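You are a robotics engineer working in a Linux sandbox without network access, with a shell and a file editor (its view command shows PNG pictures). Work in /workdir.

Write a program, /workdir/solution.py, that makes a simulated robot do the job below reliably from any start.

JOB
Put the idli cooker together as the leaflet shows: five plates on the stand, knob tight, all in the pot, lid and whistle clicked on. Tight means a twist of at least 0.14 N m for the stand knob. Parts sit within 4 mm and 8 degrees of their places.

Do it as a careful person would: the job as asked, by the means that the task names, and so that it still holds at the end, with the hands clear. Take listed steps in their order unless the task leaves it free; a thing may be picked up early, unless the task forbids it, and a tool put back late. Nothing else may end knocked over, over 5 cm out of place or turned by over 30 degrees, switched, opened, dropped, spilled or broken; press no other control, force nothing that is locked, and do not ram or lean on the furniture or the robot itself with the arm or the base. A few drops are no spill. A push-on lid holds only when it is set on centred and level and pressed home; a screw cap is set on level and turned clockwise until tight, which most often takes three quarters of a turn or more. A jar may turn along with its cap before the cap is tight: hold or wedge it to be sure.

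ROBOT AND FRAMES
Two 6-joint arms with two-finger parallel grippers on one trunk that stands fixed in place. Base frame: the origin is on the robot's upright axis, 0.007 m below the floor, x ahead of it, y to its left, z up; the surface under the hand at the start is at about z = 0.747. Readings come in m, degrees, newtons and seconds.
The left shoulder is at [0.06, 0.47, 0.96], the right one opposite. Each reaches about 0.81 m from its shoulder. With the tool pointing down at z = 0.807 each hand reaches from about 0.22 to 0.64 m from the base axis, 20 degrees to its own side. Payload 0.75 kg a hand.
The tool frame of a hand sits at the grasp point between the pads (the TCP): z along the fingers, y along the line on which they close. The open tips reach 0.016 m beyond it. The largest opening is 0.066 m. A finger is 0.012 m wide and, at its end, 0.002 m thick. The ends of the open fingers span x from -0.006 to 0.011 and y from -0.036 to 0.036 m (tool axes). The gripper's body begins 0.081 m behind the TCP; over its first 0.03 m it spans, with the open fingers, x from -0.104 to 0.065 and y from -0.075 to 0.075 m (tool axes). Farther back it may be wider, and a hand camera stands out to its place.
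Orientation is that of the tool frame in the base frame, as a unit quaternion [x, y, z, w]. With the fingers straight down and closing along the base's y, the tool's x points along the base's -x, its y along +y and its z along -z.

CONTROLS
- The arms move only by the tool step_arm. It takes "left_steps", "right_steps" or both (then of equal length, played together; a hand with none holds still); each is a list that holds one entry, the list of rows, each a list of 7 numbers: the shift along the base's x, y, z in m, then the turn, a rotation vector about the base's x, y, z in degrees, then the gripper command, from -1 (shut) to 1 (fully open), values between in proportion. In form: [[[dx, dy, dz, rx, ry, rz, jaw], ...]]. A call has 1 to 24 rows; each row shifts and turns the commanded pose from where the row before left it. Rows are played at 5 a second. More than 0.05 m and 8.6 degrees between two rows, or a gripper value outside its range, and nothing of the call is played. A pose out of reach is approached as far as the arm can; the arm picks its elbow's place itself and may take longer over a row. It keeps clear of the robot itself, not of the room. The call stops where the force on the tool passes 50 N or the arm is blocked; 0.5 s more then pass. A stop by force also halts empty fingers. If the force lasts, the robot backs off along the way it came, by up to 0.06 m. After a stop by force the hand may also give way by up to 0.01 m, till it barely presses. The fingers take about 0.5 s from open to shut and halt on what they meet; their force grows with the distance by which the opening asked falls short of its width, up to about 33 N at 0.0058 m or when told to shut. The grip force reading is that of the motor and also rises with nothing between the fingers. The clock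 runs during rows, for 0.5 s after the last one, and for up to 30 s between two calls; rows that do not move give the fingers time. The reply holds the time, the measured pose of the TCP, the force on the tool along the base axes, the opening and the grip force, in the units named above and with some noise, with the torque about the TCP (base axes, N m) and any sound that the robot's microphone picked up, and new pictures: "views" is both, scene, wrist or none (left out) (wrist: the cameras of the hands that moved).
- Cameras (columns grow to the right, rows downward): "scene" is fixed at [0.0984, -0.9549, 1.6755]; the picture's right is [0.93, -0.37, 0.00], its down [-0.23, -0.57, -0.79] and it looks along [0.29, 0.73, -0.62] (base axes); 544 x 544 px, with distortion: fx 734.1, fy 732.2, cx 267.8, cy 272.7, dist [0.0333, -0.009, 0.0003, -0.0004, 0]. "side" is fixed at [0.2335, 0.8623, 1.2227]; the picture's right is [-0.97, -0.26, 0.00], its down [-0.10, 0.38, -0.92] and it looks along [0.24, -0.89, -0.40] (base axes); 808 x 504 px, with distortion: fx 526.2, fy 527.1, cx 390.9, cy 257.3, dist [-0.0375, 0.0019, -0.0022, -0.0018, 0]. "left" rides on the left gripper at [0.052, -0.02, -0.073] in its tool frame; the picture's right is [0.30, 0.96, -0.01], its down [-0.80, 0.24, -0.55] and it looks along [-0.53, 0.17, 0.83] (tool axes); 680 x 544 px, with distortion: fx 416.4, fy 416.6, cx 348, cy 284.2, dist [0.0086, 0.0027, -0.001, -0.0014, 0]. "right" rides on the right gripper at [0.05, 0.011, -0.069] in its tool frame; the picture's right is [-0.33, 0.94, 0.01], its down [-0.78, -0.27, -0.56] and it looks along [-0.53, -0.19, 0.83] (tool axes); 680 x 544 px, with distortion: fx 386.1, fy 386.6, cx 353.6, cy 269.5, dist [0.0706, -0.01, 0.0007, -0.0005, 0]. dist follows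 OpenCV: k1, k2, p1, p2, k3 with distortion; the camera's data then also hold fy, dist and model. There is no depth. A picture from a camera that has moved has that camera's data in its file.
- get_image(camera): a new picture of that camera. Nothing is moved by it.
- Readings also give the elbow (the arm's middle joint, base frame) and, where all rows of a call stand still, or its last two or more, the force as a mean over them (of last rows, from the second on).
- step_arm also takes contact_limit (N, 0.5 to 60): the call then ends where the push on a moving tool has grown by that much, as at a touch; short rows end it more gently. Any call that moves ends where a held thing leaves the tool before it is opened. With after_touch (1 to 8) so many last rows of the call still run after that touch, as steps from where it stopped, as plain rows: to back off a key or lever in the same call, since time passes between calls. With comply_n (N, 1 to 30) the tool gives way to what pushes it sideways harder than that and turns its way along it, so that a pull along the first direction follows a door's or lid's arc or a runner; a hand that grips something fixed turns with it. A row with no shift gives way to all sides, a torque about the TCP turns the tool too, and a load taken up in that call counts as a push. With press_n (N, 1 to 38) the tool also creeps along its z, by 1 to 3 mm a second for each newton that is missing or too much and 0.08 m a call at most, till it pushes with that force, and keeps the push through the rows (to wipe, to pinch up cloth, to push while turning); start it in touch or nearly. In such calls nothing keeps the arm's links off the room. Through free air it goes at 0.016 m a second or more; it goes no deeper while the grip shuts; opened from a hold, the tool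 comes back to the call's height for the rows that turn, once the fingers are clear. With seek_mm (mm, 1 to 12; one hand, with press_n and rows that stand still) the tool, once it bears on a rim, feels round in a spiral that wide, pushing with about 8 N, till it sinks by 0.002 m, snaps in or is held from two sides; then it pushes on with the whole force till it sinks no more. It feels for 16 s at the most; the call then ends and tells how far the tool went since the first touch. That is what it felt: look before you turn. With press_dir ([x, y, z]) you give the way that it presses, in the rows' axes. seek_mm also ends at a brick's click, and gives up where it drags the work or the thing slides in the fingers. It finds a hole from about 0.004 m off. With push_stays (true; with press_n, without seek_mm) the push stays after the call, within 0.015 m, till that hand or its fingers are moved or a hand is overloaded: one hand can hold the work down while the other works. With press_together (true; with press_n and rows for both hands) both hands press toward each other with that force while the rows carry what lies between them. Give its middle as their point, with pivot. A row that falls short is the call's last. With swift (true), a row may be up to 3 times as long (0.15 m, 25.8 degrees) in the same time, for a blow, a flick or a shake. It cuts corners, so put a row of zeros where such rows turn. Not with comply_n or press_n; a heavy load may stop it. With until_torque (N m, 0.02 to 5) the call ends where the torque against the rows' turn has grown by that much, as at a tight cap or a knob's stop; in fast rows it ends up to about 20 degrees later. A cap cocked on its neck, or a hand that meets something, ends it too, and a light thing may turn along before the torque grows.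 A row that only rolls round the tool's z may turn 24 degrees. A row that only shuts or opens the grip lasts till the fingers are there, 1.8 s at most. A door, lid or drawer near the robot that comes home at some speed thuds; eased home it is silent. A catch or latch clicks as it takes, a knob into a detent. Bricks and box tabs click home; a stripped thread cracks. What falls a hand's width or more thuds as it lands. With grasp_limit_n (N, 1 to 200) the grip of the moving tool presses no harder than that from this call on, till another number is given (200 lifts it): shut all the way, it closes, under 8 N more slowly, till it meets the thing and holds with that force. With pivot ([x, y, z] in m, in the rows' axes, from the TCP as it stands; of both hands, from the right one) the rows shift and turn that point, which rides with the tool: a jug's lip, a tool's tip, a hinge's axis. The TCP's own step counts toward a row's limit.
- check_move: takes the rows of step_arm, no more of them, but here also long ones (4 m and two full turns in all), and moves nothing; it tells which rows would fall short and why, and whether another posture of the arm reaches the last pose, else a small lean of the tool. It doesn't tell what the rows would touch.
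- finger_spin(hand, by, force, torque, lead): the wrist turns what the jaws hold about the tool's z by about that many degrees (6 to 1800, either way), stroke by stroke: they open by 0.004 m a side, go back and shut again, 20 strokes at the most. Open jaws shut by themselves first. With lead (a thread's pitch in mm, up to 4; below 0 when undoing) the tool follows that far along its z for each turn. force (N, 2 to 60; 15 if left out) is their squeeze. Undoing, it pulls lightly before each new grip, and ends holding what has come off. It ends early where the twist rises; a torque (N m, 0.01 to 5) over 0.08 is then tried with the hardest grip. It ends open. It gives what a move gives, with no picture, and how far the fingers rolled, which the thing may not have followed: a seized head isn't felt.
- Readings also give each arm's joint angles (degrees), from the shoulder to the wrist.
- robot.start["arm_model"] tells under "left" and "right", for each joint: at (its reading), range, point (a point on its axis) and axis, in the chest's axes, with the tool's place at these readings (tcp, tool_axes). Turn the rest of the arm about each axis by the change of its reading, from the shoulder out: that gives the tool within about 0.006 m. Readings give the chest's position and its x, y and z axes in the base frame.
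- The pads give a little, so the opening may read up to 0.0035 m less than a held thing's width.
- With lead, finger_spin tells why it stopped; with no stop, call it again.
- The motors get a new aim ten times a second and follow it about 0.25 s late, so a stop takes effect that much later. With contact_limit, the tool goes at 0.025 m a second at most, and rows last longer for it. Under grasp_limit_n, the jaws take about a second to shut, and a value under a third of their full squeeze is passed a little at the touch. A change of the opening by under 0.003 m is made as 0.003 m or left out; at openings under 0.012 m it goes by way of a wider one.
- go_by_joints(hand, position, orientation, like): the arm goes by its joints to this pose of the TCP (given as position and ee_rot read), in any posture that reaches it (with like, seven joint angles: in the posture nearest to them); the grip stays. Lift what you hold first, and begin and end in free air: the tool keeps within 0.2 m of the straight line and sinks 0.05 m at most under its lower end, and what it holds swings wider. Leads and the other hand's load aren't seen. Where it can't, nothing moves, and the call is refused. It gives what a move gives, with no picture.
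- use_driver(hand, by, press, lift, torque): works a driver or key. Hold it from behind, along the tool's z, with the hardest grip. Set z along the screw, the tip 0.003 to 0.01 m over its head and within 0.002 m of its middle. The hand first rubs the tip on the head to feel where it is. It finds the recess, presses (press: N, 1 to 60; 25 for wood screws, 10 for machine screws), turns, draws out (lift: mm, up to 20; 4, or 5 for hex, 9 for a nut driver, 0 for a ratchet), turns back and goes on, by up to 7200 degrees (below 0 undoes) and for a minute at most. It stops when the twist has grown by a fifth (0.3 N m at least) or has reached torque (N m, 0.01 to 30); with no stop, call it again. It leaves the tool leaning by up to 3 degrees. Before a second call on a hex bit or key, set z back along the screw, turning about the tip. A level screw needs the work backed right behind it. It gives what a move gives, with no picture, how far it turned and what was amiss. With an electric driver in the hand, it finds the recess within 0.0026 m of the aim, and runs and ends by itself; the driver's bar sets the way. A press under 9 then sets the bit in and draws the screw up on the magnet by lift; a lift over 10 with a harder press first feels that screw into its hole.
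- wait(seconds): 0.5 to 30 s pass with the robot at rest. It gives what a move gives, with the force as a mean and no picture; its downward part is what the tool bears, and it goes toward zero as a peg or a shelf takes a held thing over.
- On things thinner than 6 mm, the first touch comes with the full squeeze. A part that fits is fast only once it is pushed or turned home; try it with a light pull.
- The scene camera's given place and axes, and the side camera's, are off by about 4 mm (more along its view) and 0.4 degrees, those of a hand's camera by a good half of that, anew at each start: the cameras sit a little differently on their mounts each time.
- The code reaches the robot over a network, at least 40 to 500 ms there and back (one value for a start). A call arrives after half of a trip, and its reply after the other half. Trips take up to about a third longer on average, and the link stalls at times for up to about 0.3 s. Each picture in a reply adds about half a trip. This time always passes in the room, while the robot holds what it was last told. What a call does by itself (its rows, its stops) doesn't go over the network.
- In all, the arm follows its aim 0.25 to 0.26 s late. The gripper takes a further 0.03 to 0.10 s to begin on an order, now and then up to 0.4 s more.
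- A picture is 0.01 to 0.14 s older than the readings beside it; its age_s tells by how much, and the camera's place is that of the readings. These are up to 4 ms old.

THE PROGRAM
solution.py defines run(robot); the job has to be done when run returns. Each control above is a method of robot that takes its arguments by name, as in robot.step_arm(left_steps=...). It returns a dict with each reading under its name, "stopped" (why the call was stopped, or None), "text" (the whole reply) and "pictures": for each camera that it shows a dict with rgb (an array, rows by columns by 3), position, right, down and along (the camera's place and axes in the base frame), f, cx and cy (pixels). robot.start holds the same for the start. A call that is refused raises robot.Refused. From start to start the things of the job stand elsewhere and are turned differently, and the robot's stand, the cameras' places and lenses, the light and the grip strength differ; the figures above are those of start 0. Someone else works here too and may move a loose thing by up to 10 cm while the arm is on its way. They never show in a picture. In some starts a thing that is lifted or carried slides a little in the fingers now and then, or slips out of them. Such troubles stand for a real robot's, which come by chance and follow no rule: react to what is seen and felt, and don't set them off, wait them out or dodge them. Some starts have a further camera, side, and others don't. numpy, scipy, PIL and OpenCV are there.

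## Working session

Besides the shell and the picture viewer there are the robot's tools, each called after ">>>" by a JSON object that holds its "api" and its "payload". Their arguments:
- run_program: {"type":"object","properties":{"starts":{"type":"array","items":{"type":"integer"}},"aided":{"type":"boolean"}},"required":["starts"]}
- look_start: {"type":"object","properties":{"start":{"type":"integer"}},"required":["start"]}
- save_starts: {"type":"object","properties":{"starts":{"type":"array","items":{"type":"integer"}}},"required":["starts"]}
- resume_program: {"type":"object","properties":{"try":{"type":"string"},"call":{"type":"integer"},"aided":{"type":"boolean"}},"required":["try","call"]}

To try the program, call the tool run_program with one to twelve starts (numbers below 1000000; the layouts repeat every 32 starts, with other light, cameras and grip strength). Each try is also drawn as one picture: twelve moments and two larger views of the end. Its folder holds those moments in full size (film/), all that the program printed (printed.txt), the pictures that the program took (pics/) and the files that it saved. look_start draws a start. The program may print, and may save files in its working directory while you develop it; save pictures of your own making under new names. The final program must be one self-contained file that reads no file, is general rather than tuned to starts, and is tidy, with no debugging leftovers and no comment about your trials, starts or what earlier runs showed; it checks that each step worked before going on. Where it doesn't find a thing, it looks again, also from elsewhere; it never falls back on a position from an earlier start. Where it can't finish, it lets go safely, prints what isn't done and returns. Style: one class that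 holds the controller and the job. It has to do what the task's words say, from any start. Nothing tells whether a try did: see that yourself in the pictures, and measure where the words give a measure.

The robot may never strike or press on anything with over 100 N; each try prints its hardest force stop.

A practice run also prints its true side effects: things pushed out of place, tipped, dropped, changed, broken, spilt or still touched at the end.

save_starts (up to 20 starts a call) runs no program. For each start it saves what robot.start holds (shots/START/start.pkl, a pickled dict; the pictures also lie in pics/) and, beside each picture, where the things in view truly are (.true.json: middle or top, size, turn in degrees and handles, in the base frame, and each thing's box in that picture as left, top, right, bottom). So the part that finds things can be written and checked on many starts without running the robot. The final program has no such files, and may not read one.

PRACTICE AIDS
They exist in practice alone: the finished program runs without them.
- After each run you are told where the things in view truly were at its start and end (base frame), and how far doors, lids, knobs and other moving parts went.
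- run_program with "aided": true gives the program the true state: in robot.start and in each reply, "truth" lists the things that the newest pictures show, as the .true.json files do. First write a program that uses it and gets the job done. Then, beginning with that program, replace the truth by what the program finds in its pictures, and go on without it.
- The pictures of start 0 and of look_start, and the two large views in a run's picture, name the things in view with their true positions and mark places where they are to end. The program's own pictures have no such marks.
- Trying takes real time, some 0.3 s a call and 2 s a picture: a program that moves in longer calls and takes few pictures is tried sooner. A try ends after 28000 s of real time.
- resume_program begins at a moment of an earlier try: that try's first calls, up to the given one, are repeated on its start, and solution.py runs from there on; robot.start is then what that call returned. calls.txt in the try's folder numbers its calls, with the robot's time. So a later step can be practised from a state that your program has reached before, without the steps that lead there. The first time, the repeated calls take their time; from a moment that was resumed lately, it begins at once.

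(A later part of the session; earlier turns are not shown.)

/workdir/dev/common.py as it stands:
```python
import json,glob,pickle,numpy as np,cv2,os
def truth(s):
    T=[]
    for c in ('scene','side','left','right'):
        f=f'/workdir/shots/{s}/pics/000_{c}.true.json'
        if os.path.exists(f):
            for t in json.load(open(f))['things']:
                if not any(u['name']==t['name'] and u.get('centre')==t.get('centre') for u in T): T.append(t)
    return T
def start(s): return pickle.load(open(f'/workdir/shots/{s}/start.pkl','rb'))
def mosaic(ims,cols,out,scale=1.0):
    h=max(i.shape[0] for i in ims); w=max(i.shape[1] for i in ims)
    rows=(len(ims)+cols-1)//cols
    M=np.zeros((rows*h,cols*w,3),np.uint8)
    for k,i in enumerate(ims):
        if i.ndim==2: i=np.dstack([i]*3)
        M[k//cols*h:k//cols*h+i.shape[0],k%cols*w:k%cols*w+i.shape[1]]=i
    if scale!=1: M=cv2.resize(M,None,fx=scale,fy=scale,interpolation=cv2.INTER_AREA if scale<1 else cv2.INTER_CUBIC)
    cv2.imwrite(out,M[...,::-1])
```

>>> {"api": "run_program", "payload": {"starts": [0], "aided": true}}

```text
start 0: the program ran to its end; ended at 75 s after 37 calls; force stops 0; side effects: none; picture: runs/004_start0/film.png
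truly, at the start (base frame, m): idli pot middle [0.547, -0.282, 0.834], turned 88.0 degrees; idli stand middle [0.444, 0.034, 0.825], turned 45.0 degrees; idli plate middle [0.426, 0.161, 0.774], turned 85.0 degrees; idli plate middle [0.387, 0.337, 0.774], turned 7.0 degrees; idli plate middle [0.582, 0.157, 0.774], turned -161.0 degrees; idli plate middle [0.586, 0.33, 0.774], turned 87.0 degrees; idli plate middle [0.578, 0.014, 0.774], turned 89.0 degrees; stand knob middle [0.302, 0.172, 0.758], turned -81.0 degrees; idli pot lid middle [0.361, -0.171, 0.783], turned -74.0 degrees; whistle middle [0.286, 0.058, 0.758], turned 129.0 degrees; green board middle [0.473, 0.052, 0.753], turned -97.0 degrees
truly, at the end (base frame, m): idli pot middle [0.547, -0.282, 0.834], turned 88.0 degrees; idli stand middle [0.444, 0.034, 0.825], turned 45.0 degrees; idli plate middle [0.428, 0.15, 0.774], turned 84.0 degrees; idli plate middle [0.387, 0.337, 0.774], turned 7.0 degrees; idli plate middle [0.582, 0.157, 0.774], turned -161.0 degrees; idli plate middle [0.586, 0.33, 0.774], turned 87.0 degrees; idli plate middle [0.578, 0.014, 0.774], turned 89.0 degrees; stand knob middle [0.302, 0.172, 0.758], turned -81.0 degrees; idli pot lid middle [0.361, -0.171, 0.783], turned -74.0 degrees; whistle middle [0.286, 0.058, 0.758], turned 129.0 degrees; mango sweet middle [0.683, -0.29, 0.792], turned -97.0 degrees; mango sweet middle [0.695, -0.227, 0.792], turned 85.0 degrees; yellow sweet box inner wall middle [0.614, -0.388, 0.749], turned to 0.0 degrees (shut 90.0, open 0.0); yellow sweet box wall top middle [0.611, -0.414, 0.749], turned to -0.0 degrees (shut 90.0, open 0.0); yellow sweet box right front ear middle [0.495, -0.423, 0.749], turned to -0.0 degrees (shut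 90.0, open 0.0); mango sweet middle [0.755, -0.299, 0.792], turned 83.0 degrees
truly, parts that move: yellow sweet box right front ear turns from 90 (shut) to 0 (open) degrees: -0 at the start, -0 to -0 on the way, -0 at the end; yellow sweet box right side turns from 90 (shut) to 0 (open) degrees: 0 at the start, 0 to 0 on the way, 0 at the end; yellow sweet box right back ear turns from 90 (shut) to 0 (open) degrees: 0 at the start, 0 to 0 on the way, 0 at the end; yellow sweet box front wall turns from 90 (shut) to 0 (open) degrees: -0 at the start, -0 to -0 on the way, -0 at the end; yellow sweet box wall top turns from 90 (shut) to 0 (open) degrees: -0 at the start, -0 to -0 on the way, -0 at the end; yellow sweet box inner wall turns from 90 (shut) to 0 (open) degrees: 0 at the start, 0 to 0 on the way, 0 at the end
7  2.64 -3.35  1.    4.06 -0.56] fk [-0.1 -0.1 -0.1]
29 right t 57.6 err [-4.7 -6.3  0.3] [ 0.3  0.9 -0.3] [-11.6, -10.9, -0.6] None [44.3 15.9 96.   0.9 68.5 -0.6] [-0.5  -1.2   1.73  0.9  -0.17 -0.56] fk [-0.4  0.2  0.1]
30 right t 59.5 err [-0.9 -1.4  5.5] [ 0.8  0.1 -0.2] [2.7, 2.7, 7.8] None [ 44.4  25.2 101.9   0.8  52.4  -0.7] [-0.4  -1.13  0.75  0.8  -0.16 -0.66] fk [ 0.2 -0.3 -0.3]
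   !! right hand out of reach, approached as far as the arm can row 6 (row 6: the arm can't take that pose from this posture; short by 0.001 m and 6.0 degrees)
31 right t 61.4 err [-4.3 -4.2 -5.5] [-9.4  9.8  0.5] [9.5, 8.6, -7.5] None [ 44.5  18.2 128.6  21.3   2.  -21.9] [ -0.31  -1.21  -6.88  21.27  21.85 -21.84] fk [-0.1  0.3  0.1]
32 right t 64.2 err [-2.3 -1.4  4.3] [-8.   9.  -0.2] [-15.2, -13.7, -8.4] None [4.460e+01 2.100e+01 6.880e+01 6.000e-01 1.023e+02 1.000e-01] [ -0.2    8.08 -11.94   0.6   15.93   0.14] fk [-0.4 -0.4  0. ]
33 right t 66.8 err [-2.7  0.1  1.7] [-4.1 11.7  0.3] [-29.7, -11.7, -12.4] None [ 21.   39.   38.4   0.5 105.   -0.2] [ -0.11  12.28 -21.89   0.5   21.96  -0.16] fk [-0.1 -0.5 -0.3]
34 right t 70.4 err [  1.1  -0.9 -13.9] [9.6 5.8 3.5] [23.1, 6.4, 4.1] None [16.  21.4 73.6 14.2 68.6 79.9] [ -5.1    2.32  -0.42  14.15   1.7  -10.03] fk [-0.4  0.1 -0.8]
35 right t 73.6 err [  1.4  -0.9 -12.5] [ 5.9 -6.6  1.1] [17.0, 5.3, 1.2] None [ 19.3  14.6  85.5   5.4  51.9 155.3] [ -1.81  -4.46  11.44   5.39 -14.94  -4.65] fk [-0.4 -0.5 -0.7]
36 right t 75.2 err [  0.8  -1.  -11.9] [ 6.  -6.8  1. ] [16.8, 6.9, 2.1] None [ 19.3  14.4  85.7   5.4  51.6 155.4] [ -1.81  -4.66  11.64   5.39 -15.24  -4.55] fk [ 0.2 -0.5 -0.3]
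time: 75.2
left_position: [0.3521, 0.2977, 1.0018]
left_ee_rot: [0.262, 0.965, -0.001, -0.03]
left_ft_force: [14.4, -9.2, 1.4]
left_mean force: [13.16, -8.55, 1.7]
left_torque: [-0.28, -0.33, 0.02]
left_width: 0.066
left_gripper_force: 0.0
left_joint angles: [30.0, -0.5, 0.0, 101.9, 1.0, 82.0, -0.6]
left_elbow: [0.1089, 0.4421, 1.2611]
right_position: [0.5478, -0.283, 1.0081]
right_ee_rot: [0.906, 0.344, 0.246, -0.031]
right_ft_force: [16.8, 6.9, 2.1]
right_mean force: [17.39, 5.71, 2.41]
right_torque: [-0.24, 0.34, 0.0]
right_width: 0.0
right_gripper_force: 26.1
right_joint angles: [19.3, 14.4, 0.0, 85.7, 5.4, 51.6, 155.4]
right_elbow: [0.1849, -0.4261, 1.2361]
right joints allow a turn about the tool's z of: [20.0, -330.0]
chest position: [-0.0002, -0.0, 0.9599]
chest axes: [[1.0, 0.0, 0.0], [0.0, 1.0, 0.0], [0.0, 0.0, 1.0]]
taken
```

```bash
cd /workdir/runs/004_start0; ls pics/*.png | tr '\n' ' '; head -30 printed.txt; cd ../../dev; cat >> common.py <<'E'
def rd(f): return cv2.imread(f)[...,::-1].copy()
def pics(run,cam='*'): return sorted(glob.glob(f'/workdir/runs/{run}*/pics/*_{cam}.png'))
E
python3 -c "
from common import *
P=pics('004','left')[1:]
mosaic([rd(f)[::-1,::-1] for f in P[:6]],3,'m0.png')
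"
```

```text
pics/000_left.png pics/000_right.png pics/000_scene.png pics/000_side.png pics/003_left.png pics/005_left.png pics/006_left.png pics/007_left.png pics/009_left.png pics/010_left.png pics/011_left.png pics/014_left.png pics/015_left.png pics/016_left.png pics/019_left.png pics/020_left.png pics/022_left.png pics/023_left.png pics/027_left.png pics/028_left.png pics/032_left.png pics/034_left.png pics/038_right.png pics/039_right.png pics/040_right.png pics/040_scene.png pics/042_right.png pics/045_right.png pics/047_right.png pics/047_scene.png pics/048_side.png 1 right t 2.6 err [1.  0.7 0.5] [ 0.2  0.8 -0.1] [11.0, 4.2, 6.7] None [ 15.9 -19.8 112.2   0.5  88.5  -0.3] [-0.37  0.73 -0.61  0.5   0.74 -0.27] fk [-0.2 -0.3 -0.5]
2 left t 4.8 err [ -0.1  -2.9 -12. ] [ 0.6  1.6 -0.3] [16.9, -17.1, 5.7] None [ 43.2  23.5  70.  -21.1  66.8  47.6] [-0.03  1.54 -0.49  0.82  0.4  -0.68] fk [ 0.2  0.2 -0.8]
3 left t 6.5 err [-5.7  0.4 -0.3] [-0.4  0.6 -0.5] [-22.0, 15.3, -4.2] None [ 37.   37.   54.8 -22.2  61.2  42.7] [ 0.07 -1.26  2.12  0.78 -0.69 -0.2 ] fk [-0.2 -0.2 -0.4]
4 left t 8.2 err [-4.7  1.5 -1.8] [-0.2  0.9 -0.6] [-24.5, 14.3, -3.9] None [ 30.2  42.3  51.2 -15.6  50.1  25.7] [-0.18 -1.11  1.96  1.26 -0.36 -1.07] fk [-0.5 -0.1  0.1]
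5 left t 10.0 err [-2.7  2.1 -3.4] [-0.1  1.2 -0.5] [-16.9, 12.4, -0.3] None [ 37.7  47.1  49.1 -15.1  36.4  20.7] [-0.33 -0.58  1.15  1.83  0.03 -1.5 ] fk [0.2 0.5 0.5]
6 left t 11.7 err [-2.4  3.2 -1.4] [-0.1  1.1 -0.6] [-23.4, 22.9, -2.0] None [ 42.9  52.6  46.2 -16.1  33.6  22. ] [-0.39 -0.95  1.75  2.17 -0.58 -1.87] fk [ 0.  -0.4  0. ]
7 left t 13.1 err [-4.4  1.  -0.8] [-0.1  0.7 -0.9] [-25.9, 22.3, 0.3] None [ 41.3  56.   45.5 -10.7  38.1  16.6] [-0.11 -1.09  2.13  1.49 -0.7  -1.45] fk [-0.2  0.2 -0.7]
8 left t 14.7 err [ -4.8   1.8 -24.5] [ 0.4  2.  -0.9] [24.2, -17.1, -5.5] None [ 35.3  54.1  50.4 -11.   44.   20.2] [-0.27  1.37  1.49  1.54 -1.11 -1.55] fk [-0.4  0.6 -0.8]
9 left t 16.3 err [ -6.9   2.9 -28.2] [ 0.6  2.6 -1. ] [-4.7, 3.8, -7.5] None [ 30.4  53.1  49.1 -16.6  54.9  36. ] [-0.2   1.13  2.49  1.18 -1.45 -1.17] fk [-0.6 -0.6 -0.1]
10 left t 19.0 err [-0.6  3.  -9.8] [0.1 1.8 0. ] [15.8, -12.3, -3.1] None [39.5 30.9 82.   1.1 68.5 -1.1] [-0.66  1.17 -0.01  1.1   0.19 -1.06] fk [ 0.1 -0.   0.1]
11 left t 20.6 err [-0.1  1.7  8.9] [-1.   0.5  0. ] [4.6, -3.1, 5.1] None [39.6 33.7 85.9  1.3 60.2 -1.2] [-0.56 -1.21  0.36  1.3   0.6  -1.16] fk [-0.5 -0.2 -0.4]
12 left t 21.8 err [-0.4  1.5  9.8] [-1.   0.5  0. ] [4.2, -3.1, 4.7] None [39.6 36.1 86.8  1.3 56.9 -1.2] [-0.56 -1.4   0.49  1.3   0.65 -1.16] fk [-0.1  0.1 -0.3]
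13 left t 24.2 err [-3.6  2.8 -3.4] [ 0.3  1.6 -0.6] [11.4, -7.2, -6.1] None [ 39.7  26.7 117.4  30.3   2.6 -30.7] [-4.600e-01  1.000e-02  1.400e-01  3.047e+01  1.490e+00 -3.083e+01] fk [-0.2 -0.5  0.4]
14 left t 26.9 err [-2.   2.8  4.3] [-0.9  0.8  0. ] [-15.8, 12.8, -5.0] None [39.6 24.9 75.2  1.2 79.9 -0.8] [-0.56 -0.89  0.55  1.2   0.29 -0.76] fk [-0.2 -0.3  0.3]
15 left t 28.9 err [-1.8  3.4  0.3] [-0.5  1.2  0. ] [-16.9, 19.0, -5.3] None [48.1 36.9 57.   1.5 71.6 -0.7] [-0.52 -0.64  0.99  1.5   0.09 -0.66] fk [-0.6 -0.4  0. ]
16 left t 30.3 err [0.2 1.9 7.2] [-1.   0.6 -0. ] [4.5, -4.1, 5.6] None [48.  38.2 63.1  1.5 63.3 -1. ] [-0.62 -1.02  0.45  1.5   0.11 -0.96] fk [0.1 0.1 0.4]
17 left t 32.9 err [ -2.6   2.6 -14.2] [ 1.   1.7 -0.9] [14.9, -11.3, -7.5] None [ 48.2  28.8 100.5  27.6   3.  -28.1] [ -0.42   1.21   0.06  27.71   0.97 -28.17] fk [-0.2 -0.3 -0.1]
18 left t 34.5 err [-5.5  4.7  2.6] [-0.3  1.  -0.9] [-12.3, 10.8, 3.0] None [48.2 34.7 96.2  9.6  9.7 -9.9] [-0.42 -1.27  1.71  9.62  0.11 -9.88] fk [-0.4 -0.2 -0.3]
19 left t 36.6 err [ -4.7   2.9 -21.5] [ 1.3  2.5 -1. ] [-0.7, 1.9, -9.3] None [48.2 24.7 88.9  3.4 29.1 -3.5] [-0.42  1.44  0.86  3.41  0.34 -3.46] fk [-0.1  0.1  0.3]
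20 left t 39.0 err [ 0.3  0.5 -2. ] [-0.1  1.4  0.2] [10.0, -12.3, -3.2] None [ 50.2  12.4 106.    1.4  62.5  -1.2] [-0.7   0.61 -0.39  1.4   0.62 -1.16] fk [-0.3  0.1 -0.3]
21 left t 40.7 err [ 0.3  1.2 10.4] [-1.3  0.5  0.2] [3.5, -3.1, 5.8] None [ 50.1  23.3 112.9   1.8  43.1  -1.9] [-0.8  -1.87  0.53  1.8   0.59 -1.86] fk [ 0.4 -0.3  0.3]
22 left t 42.8 err [-3.2  4.  -0.6] [ 2.4  3.2 -0.3] [8.9, -9.4, -7.9] None [ 50.2  17.7 133.8  28.9   2.7 -29.3] [ -0.71  -0.45  -1.51  28.84   6.11 -29.2 ] fk [ 0.3 -0.2  0.3]
23 left t 45.0 err [-3.2  3.6  6.6] [1.3 2.5 0.1] [-10.3, 12.7, -0.6] None [ 50.4  17.9 109.2   1.3  55.6  -1.2] [-0.5  -0.12 -1.34  1.3   4.11 -1.16] fk [-0.3  0.1  0. ]
24 left t 46.8 err [-1.5  4.3  4.8] [1.5 2.2 0.3] [-9.4, 17.7, -0.3] None [60.7 31.7 86.1  1.2 64.7 -0.8] [-0.54  0.24 -1.33  1.2   3.54 -0.76] fk [-0.3  0.2 -0.4]
25 left t 48.2 err [0.  1.7 8.5] [1.6 2.1 0.2] [0.8, -3.2, 5.4] None [60.7 37.9 87.2  1.2 57.4 -1. ] [-0.54  0.16 -2.15  1.2   4.44 -0.96] fk [-0.1  0.3 -0.5]
26 left t 50.0 err [-3.4  5.9 -6.7] [ 3.4  2.9 -0.2] [7.5, -14.1, -7.1] None [ 60.8  29.1 110.3   3.2  20.1  -3.4] [-0.44  1.05 -1.88  3.21  5.28 -3.37] fk [-0.  -0.3  0. ]
27 left t 51.9 err [-2.5  4.4  4.9] [1.8 2.4 0.1] [-10.1, 17.4, -2.7] None [60.8 27.3 81.2  1.2 74.4 -0.8] [-0.44  0.66 -1.95  1.2   4.14 -0.76] fk [-0.3 -0.3 -0.4]
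28 left t 54.6 err [ 2.1 -2.5  1.8] [ 0.8  3.3 -0. ] [12.7, -9.1, 2.1] None [ 30.   -0.5 101.9   1.   82.   -0.6] [-0.37  2.64 -3.35  1.    4.06 -0.56] fk [-0.1 -0.1 -0.1]
29 right t 57.6 err [-4.7 -6.3  0.3] [ 0.3  0.9 -0.3] [-11.6, -10.9, -0.6] None [44.3 15.9 96.   0.9 68.5 -0.6] [-0.5  -1.2   1.73  0.9  -0.17 -0.56] fk [-0.4  0.2  0.1]
30 right t 59.5 err [-0.9 -1.4  5.5] [ 0.8  0.1 -0.2] [2.7, 2.7, 7.8] None [ 44.4  25.2 101.9   0.8  52.4  -0.7] [-0.4  -1.13  0.75  0.8  -0.16 -0.66] fk [ 0.2 -0.3 -0.3]
```

View /workdir/dev/m0.png

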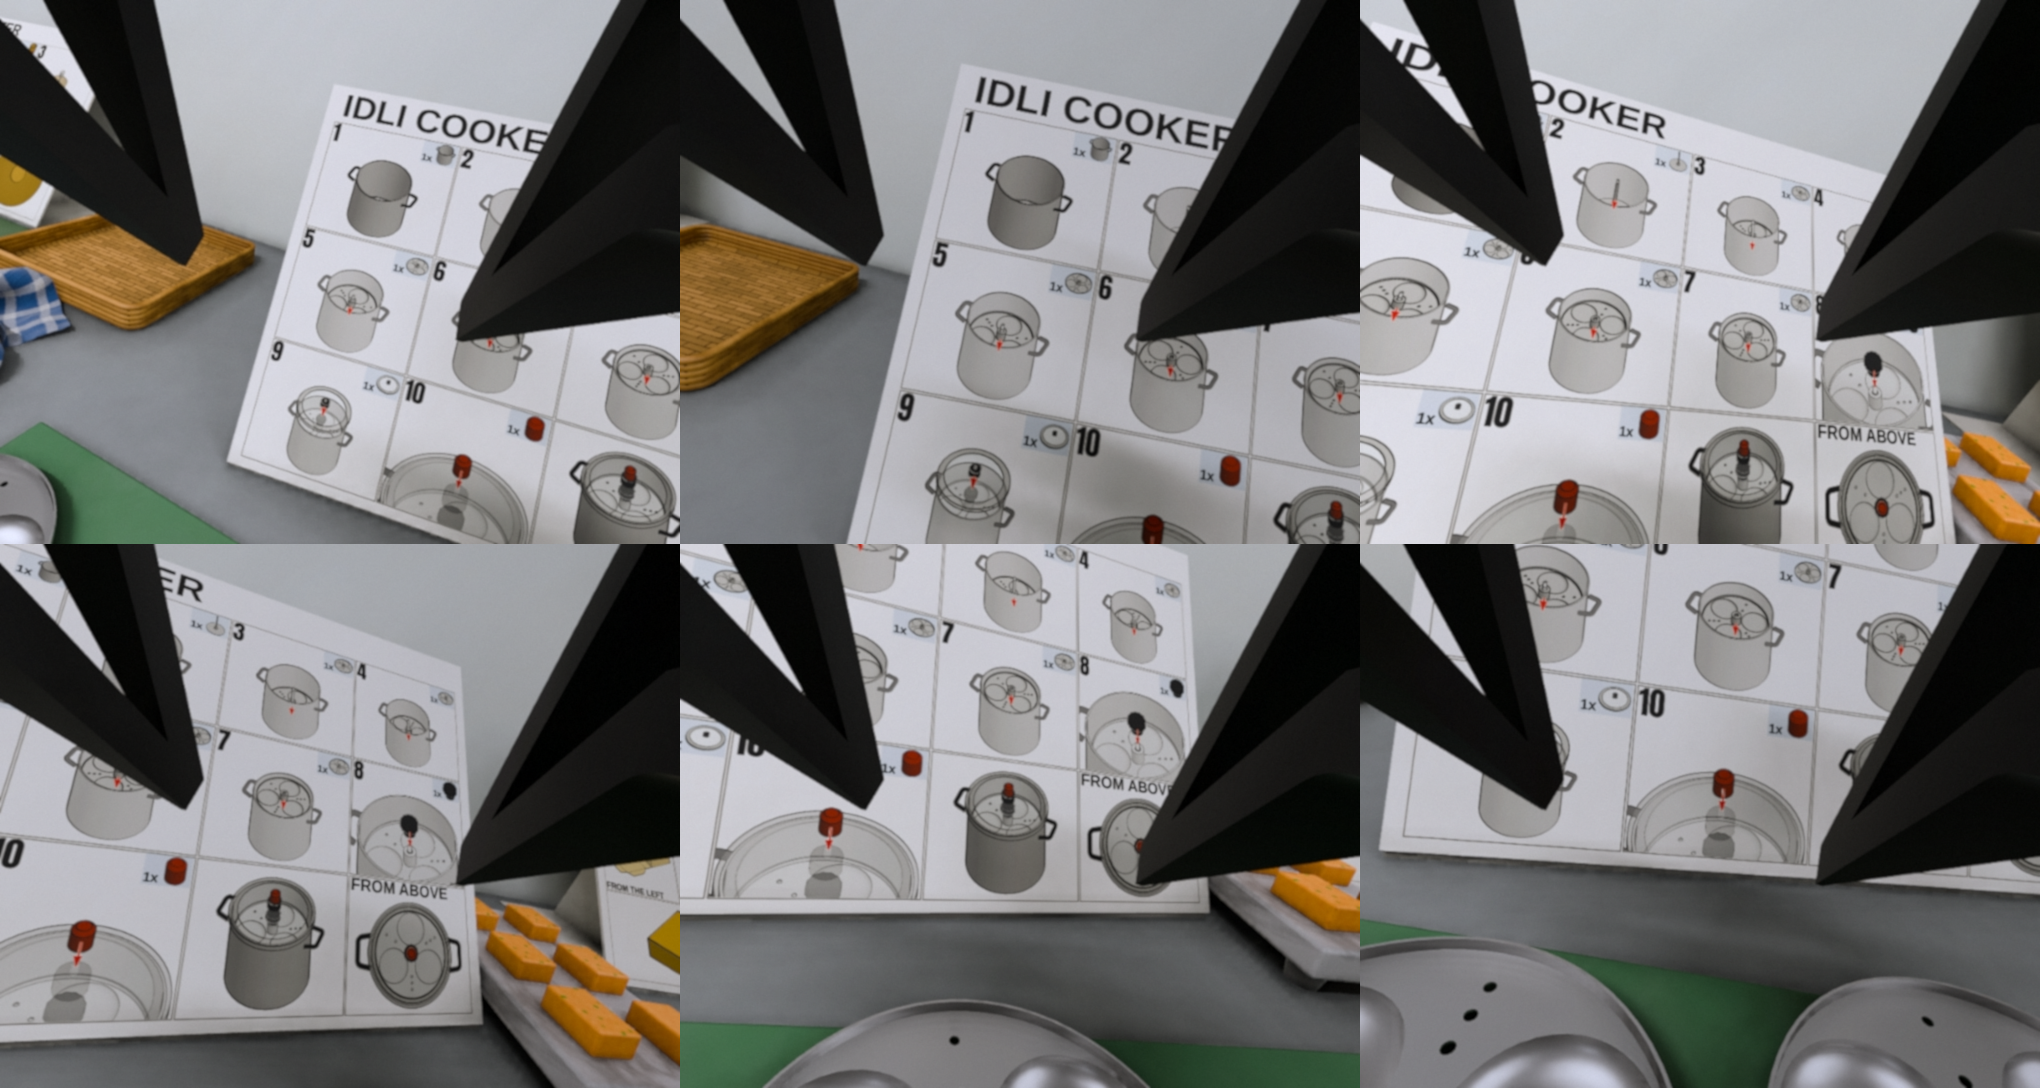

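```bash
cd /workdir/dev; python3 -c "
from common import *
P=pics('004','left')[1:]
I=[rd(f)[::-1,::-1] for f in P]
def cr(i,x,y,r=60): return cv2.resize(I[i][max(0,y-r):y+r,x-r:x+r],None,fx=200/r,fy=200/r,interpolation=cv2.INTER_CUBIC)
mosaic([cr(2,255,200),cr(2,393,230),cr(3,408,185),cr(1,320,340),cr(2,230,335),cr(2,385,355),cr(2,510,380),cr(3,405,410)],4,'m0.png')
mosaic(I[7:]+[rd(f)[::-1,::-1] for f in pics('004','right')[1:]][:5],4,'m1.png',0.73)
"
```

```text
(no output)
```

View /workdir/dev/m0.png

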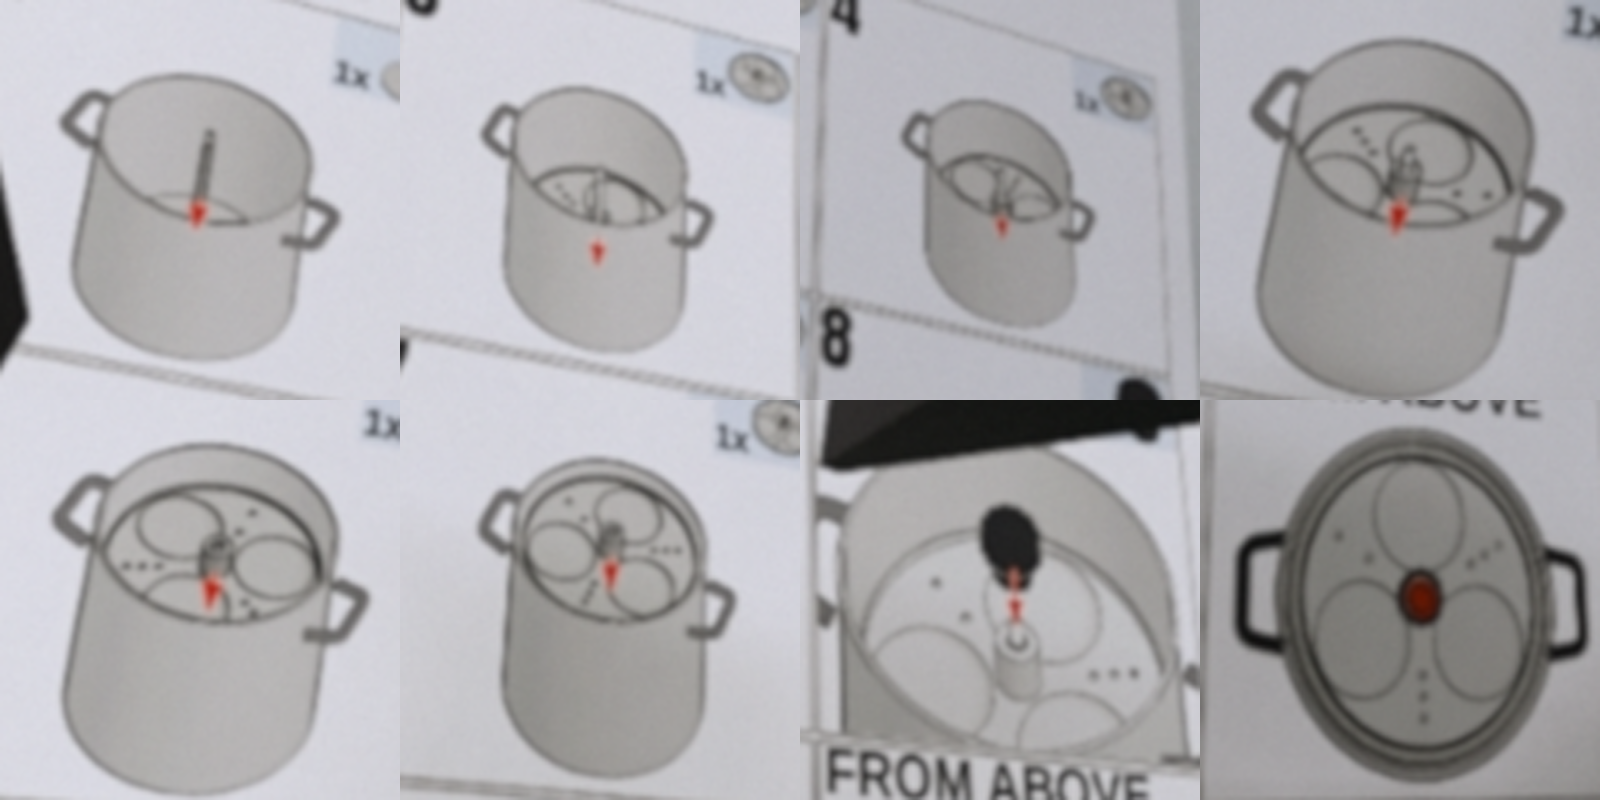

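View /workdir/dev/m1.png

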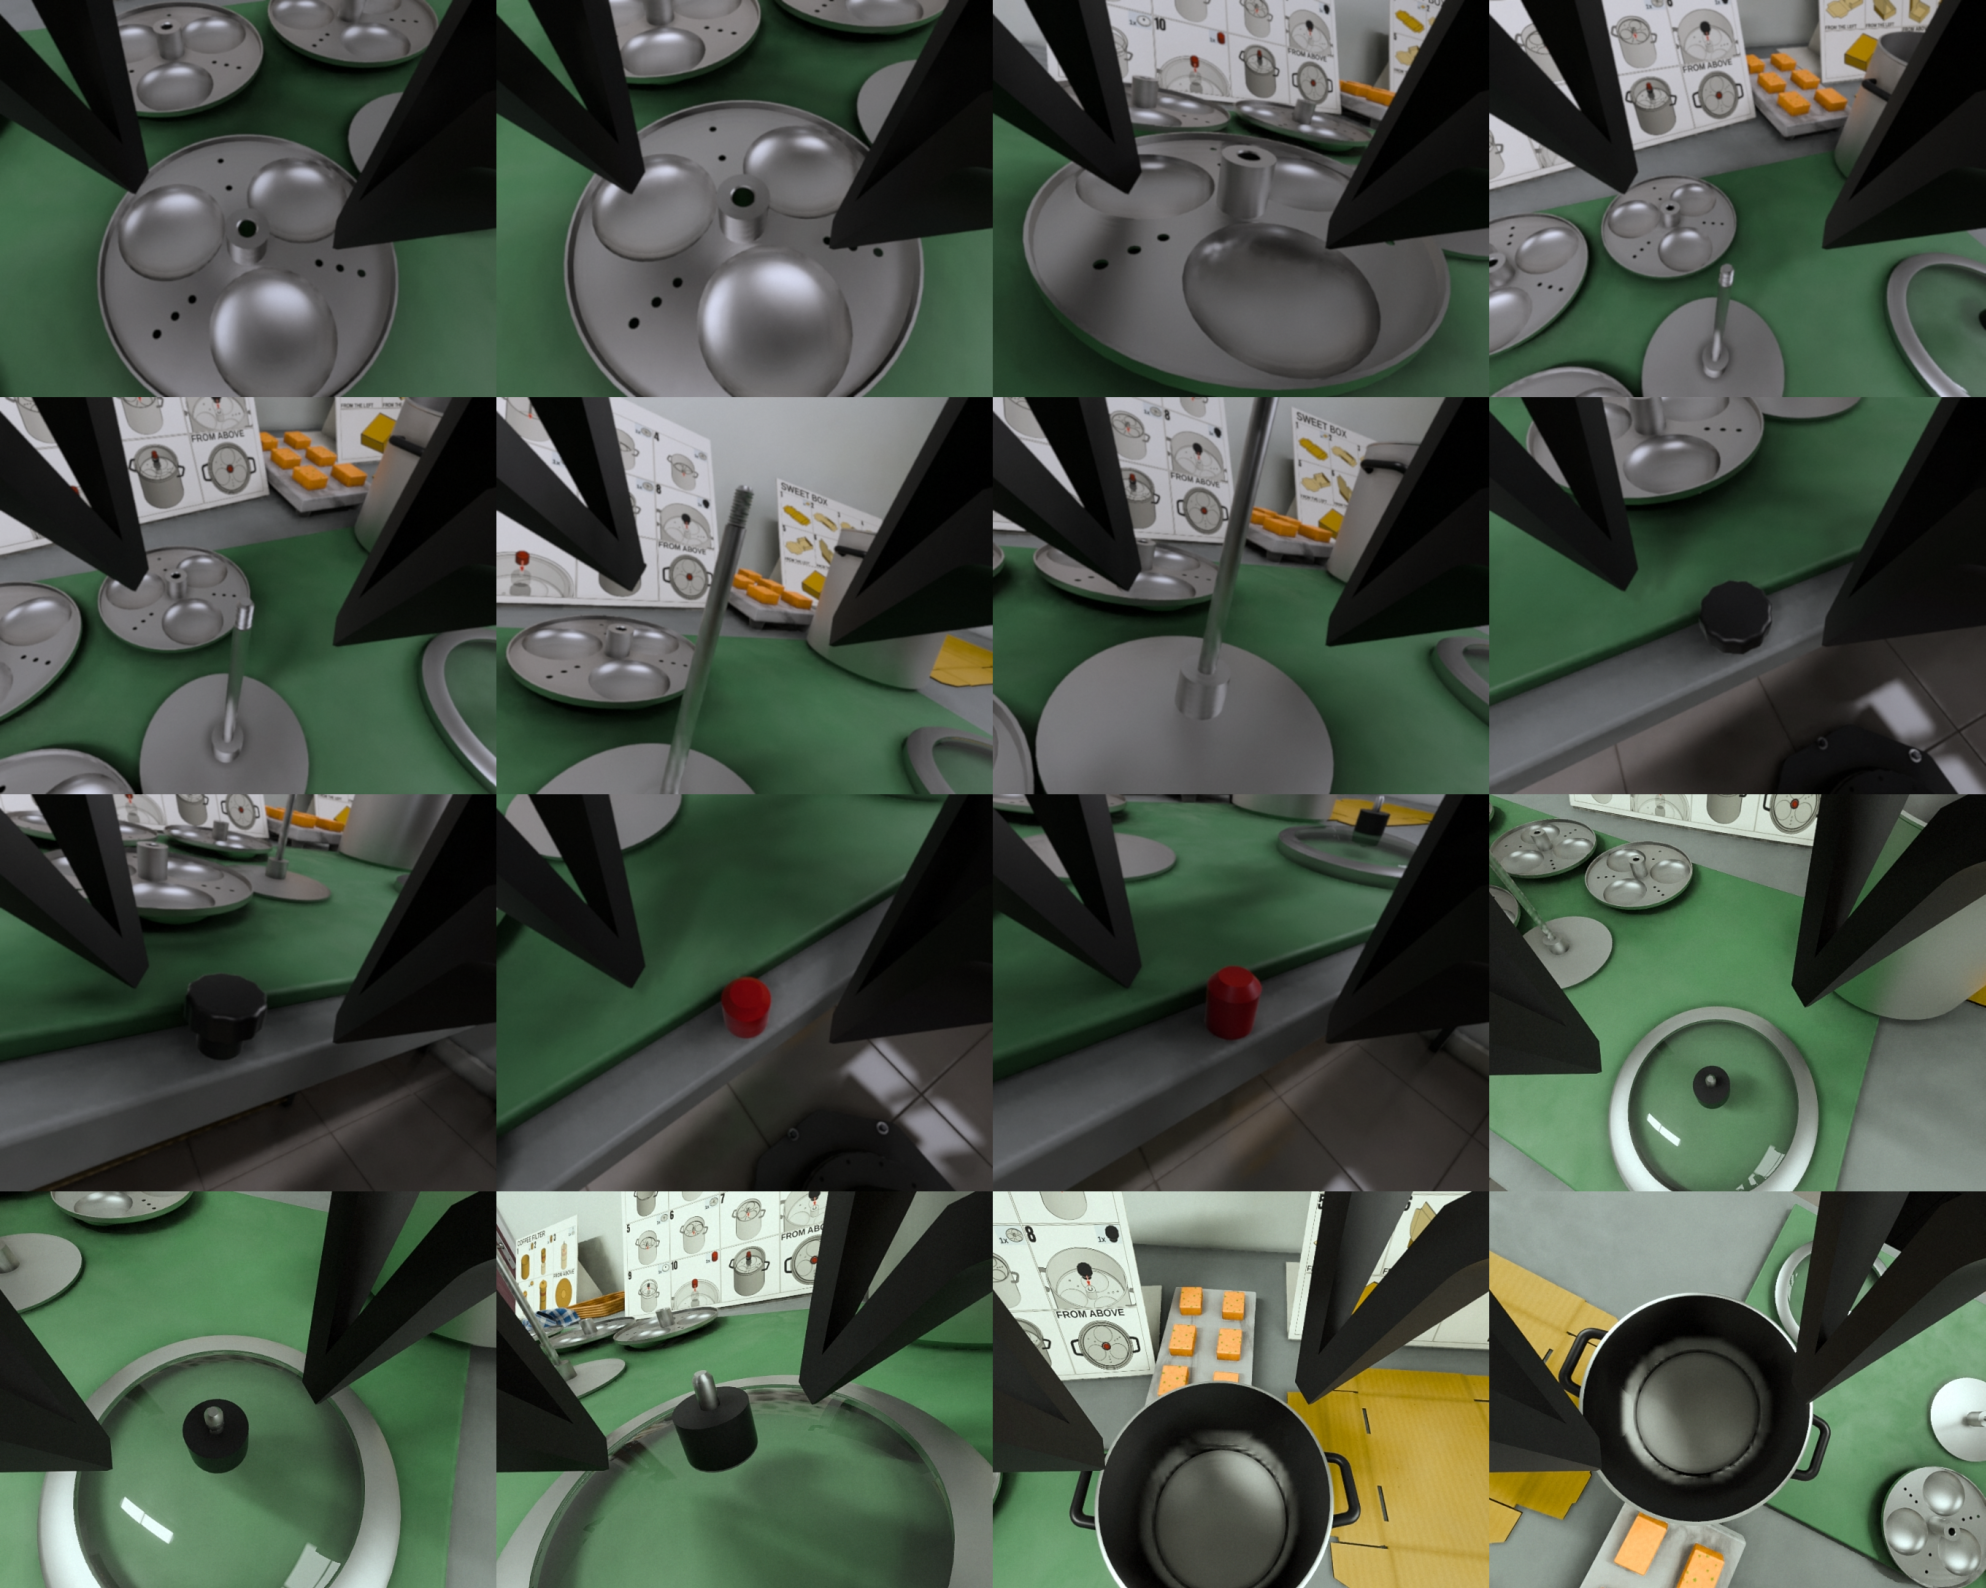

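```bash
cd /workdir/dev; python3 -c "
from common import *
P=pics('004','left')[1:]+pics('004','right')[1:]
I=[rd(f)[::-1,::-1] for f in P]
def cr(i,x,y,r=60,g=0.7): 
    a=cv2.resize(I[i][max(0,y-r):y+r,x-r:x+r],None,fx=240/r,fy=240/r,interpolation=cv2.INTER_CUBIC)
    return (255*(a/255.)**g).astype(np.uint8)
mosaic([cr(7,338,325,40),cr(8,338,285,55),cr(9,345,245,65),cr(10,325,390,40),cr(11,335,310,40),cr(12,333,160,50),cr(13,290,390,65),cr(14,338,300,60),cr(15,310,300,70),cr(17,330,285,60),cr(19,295,330,60),cr(20,300,310,80)],4,'m0.png')
"
```

```text
(no output)
```

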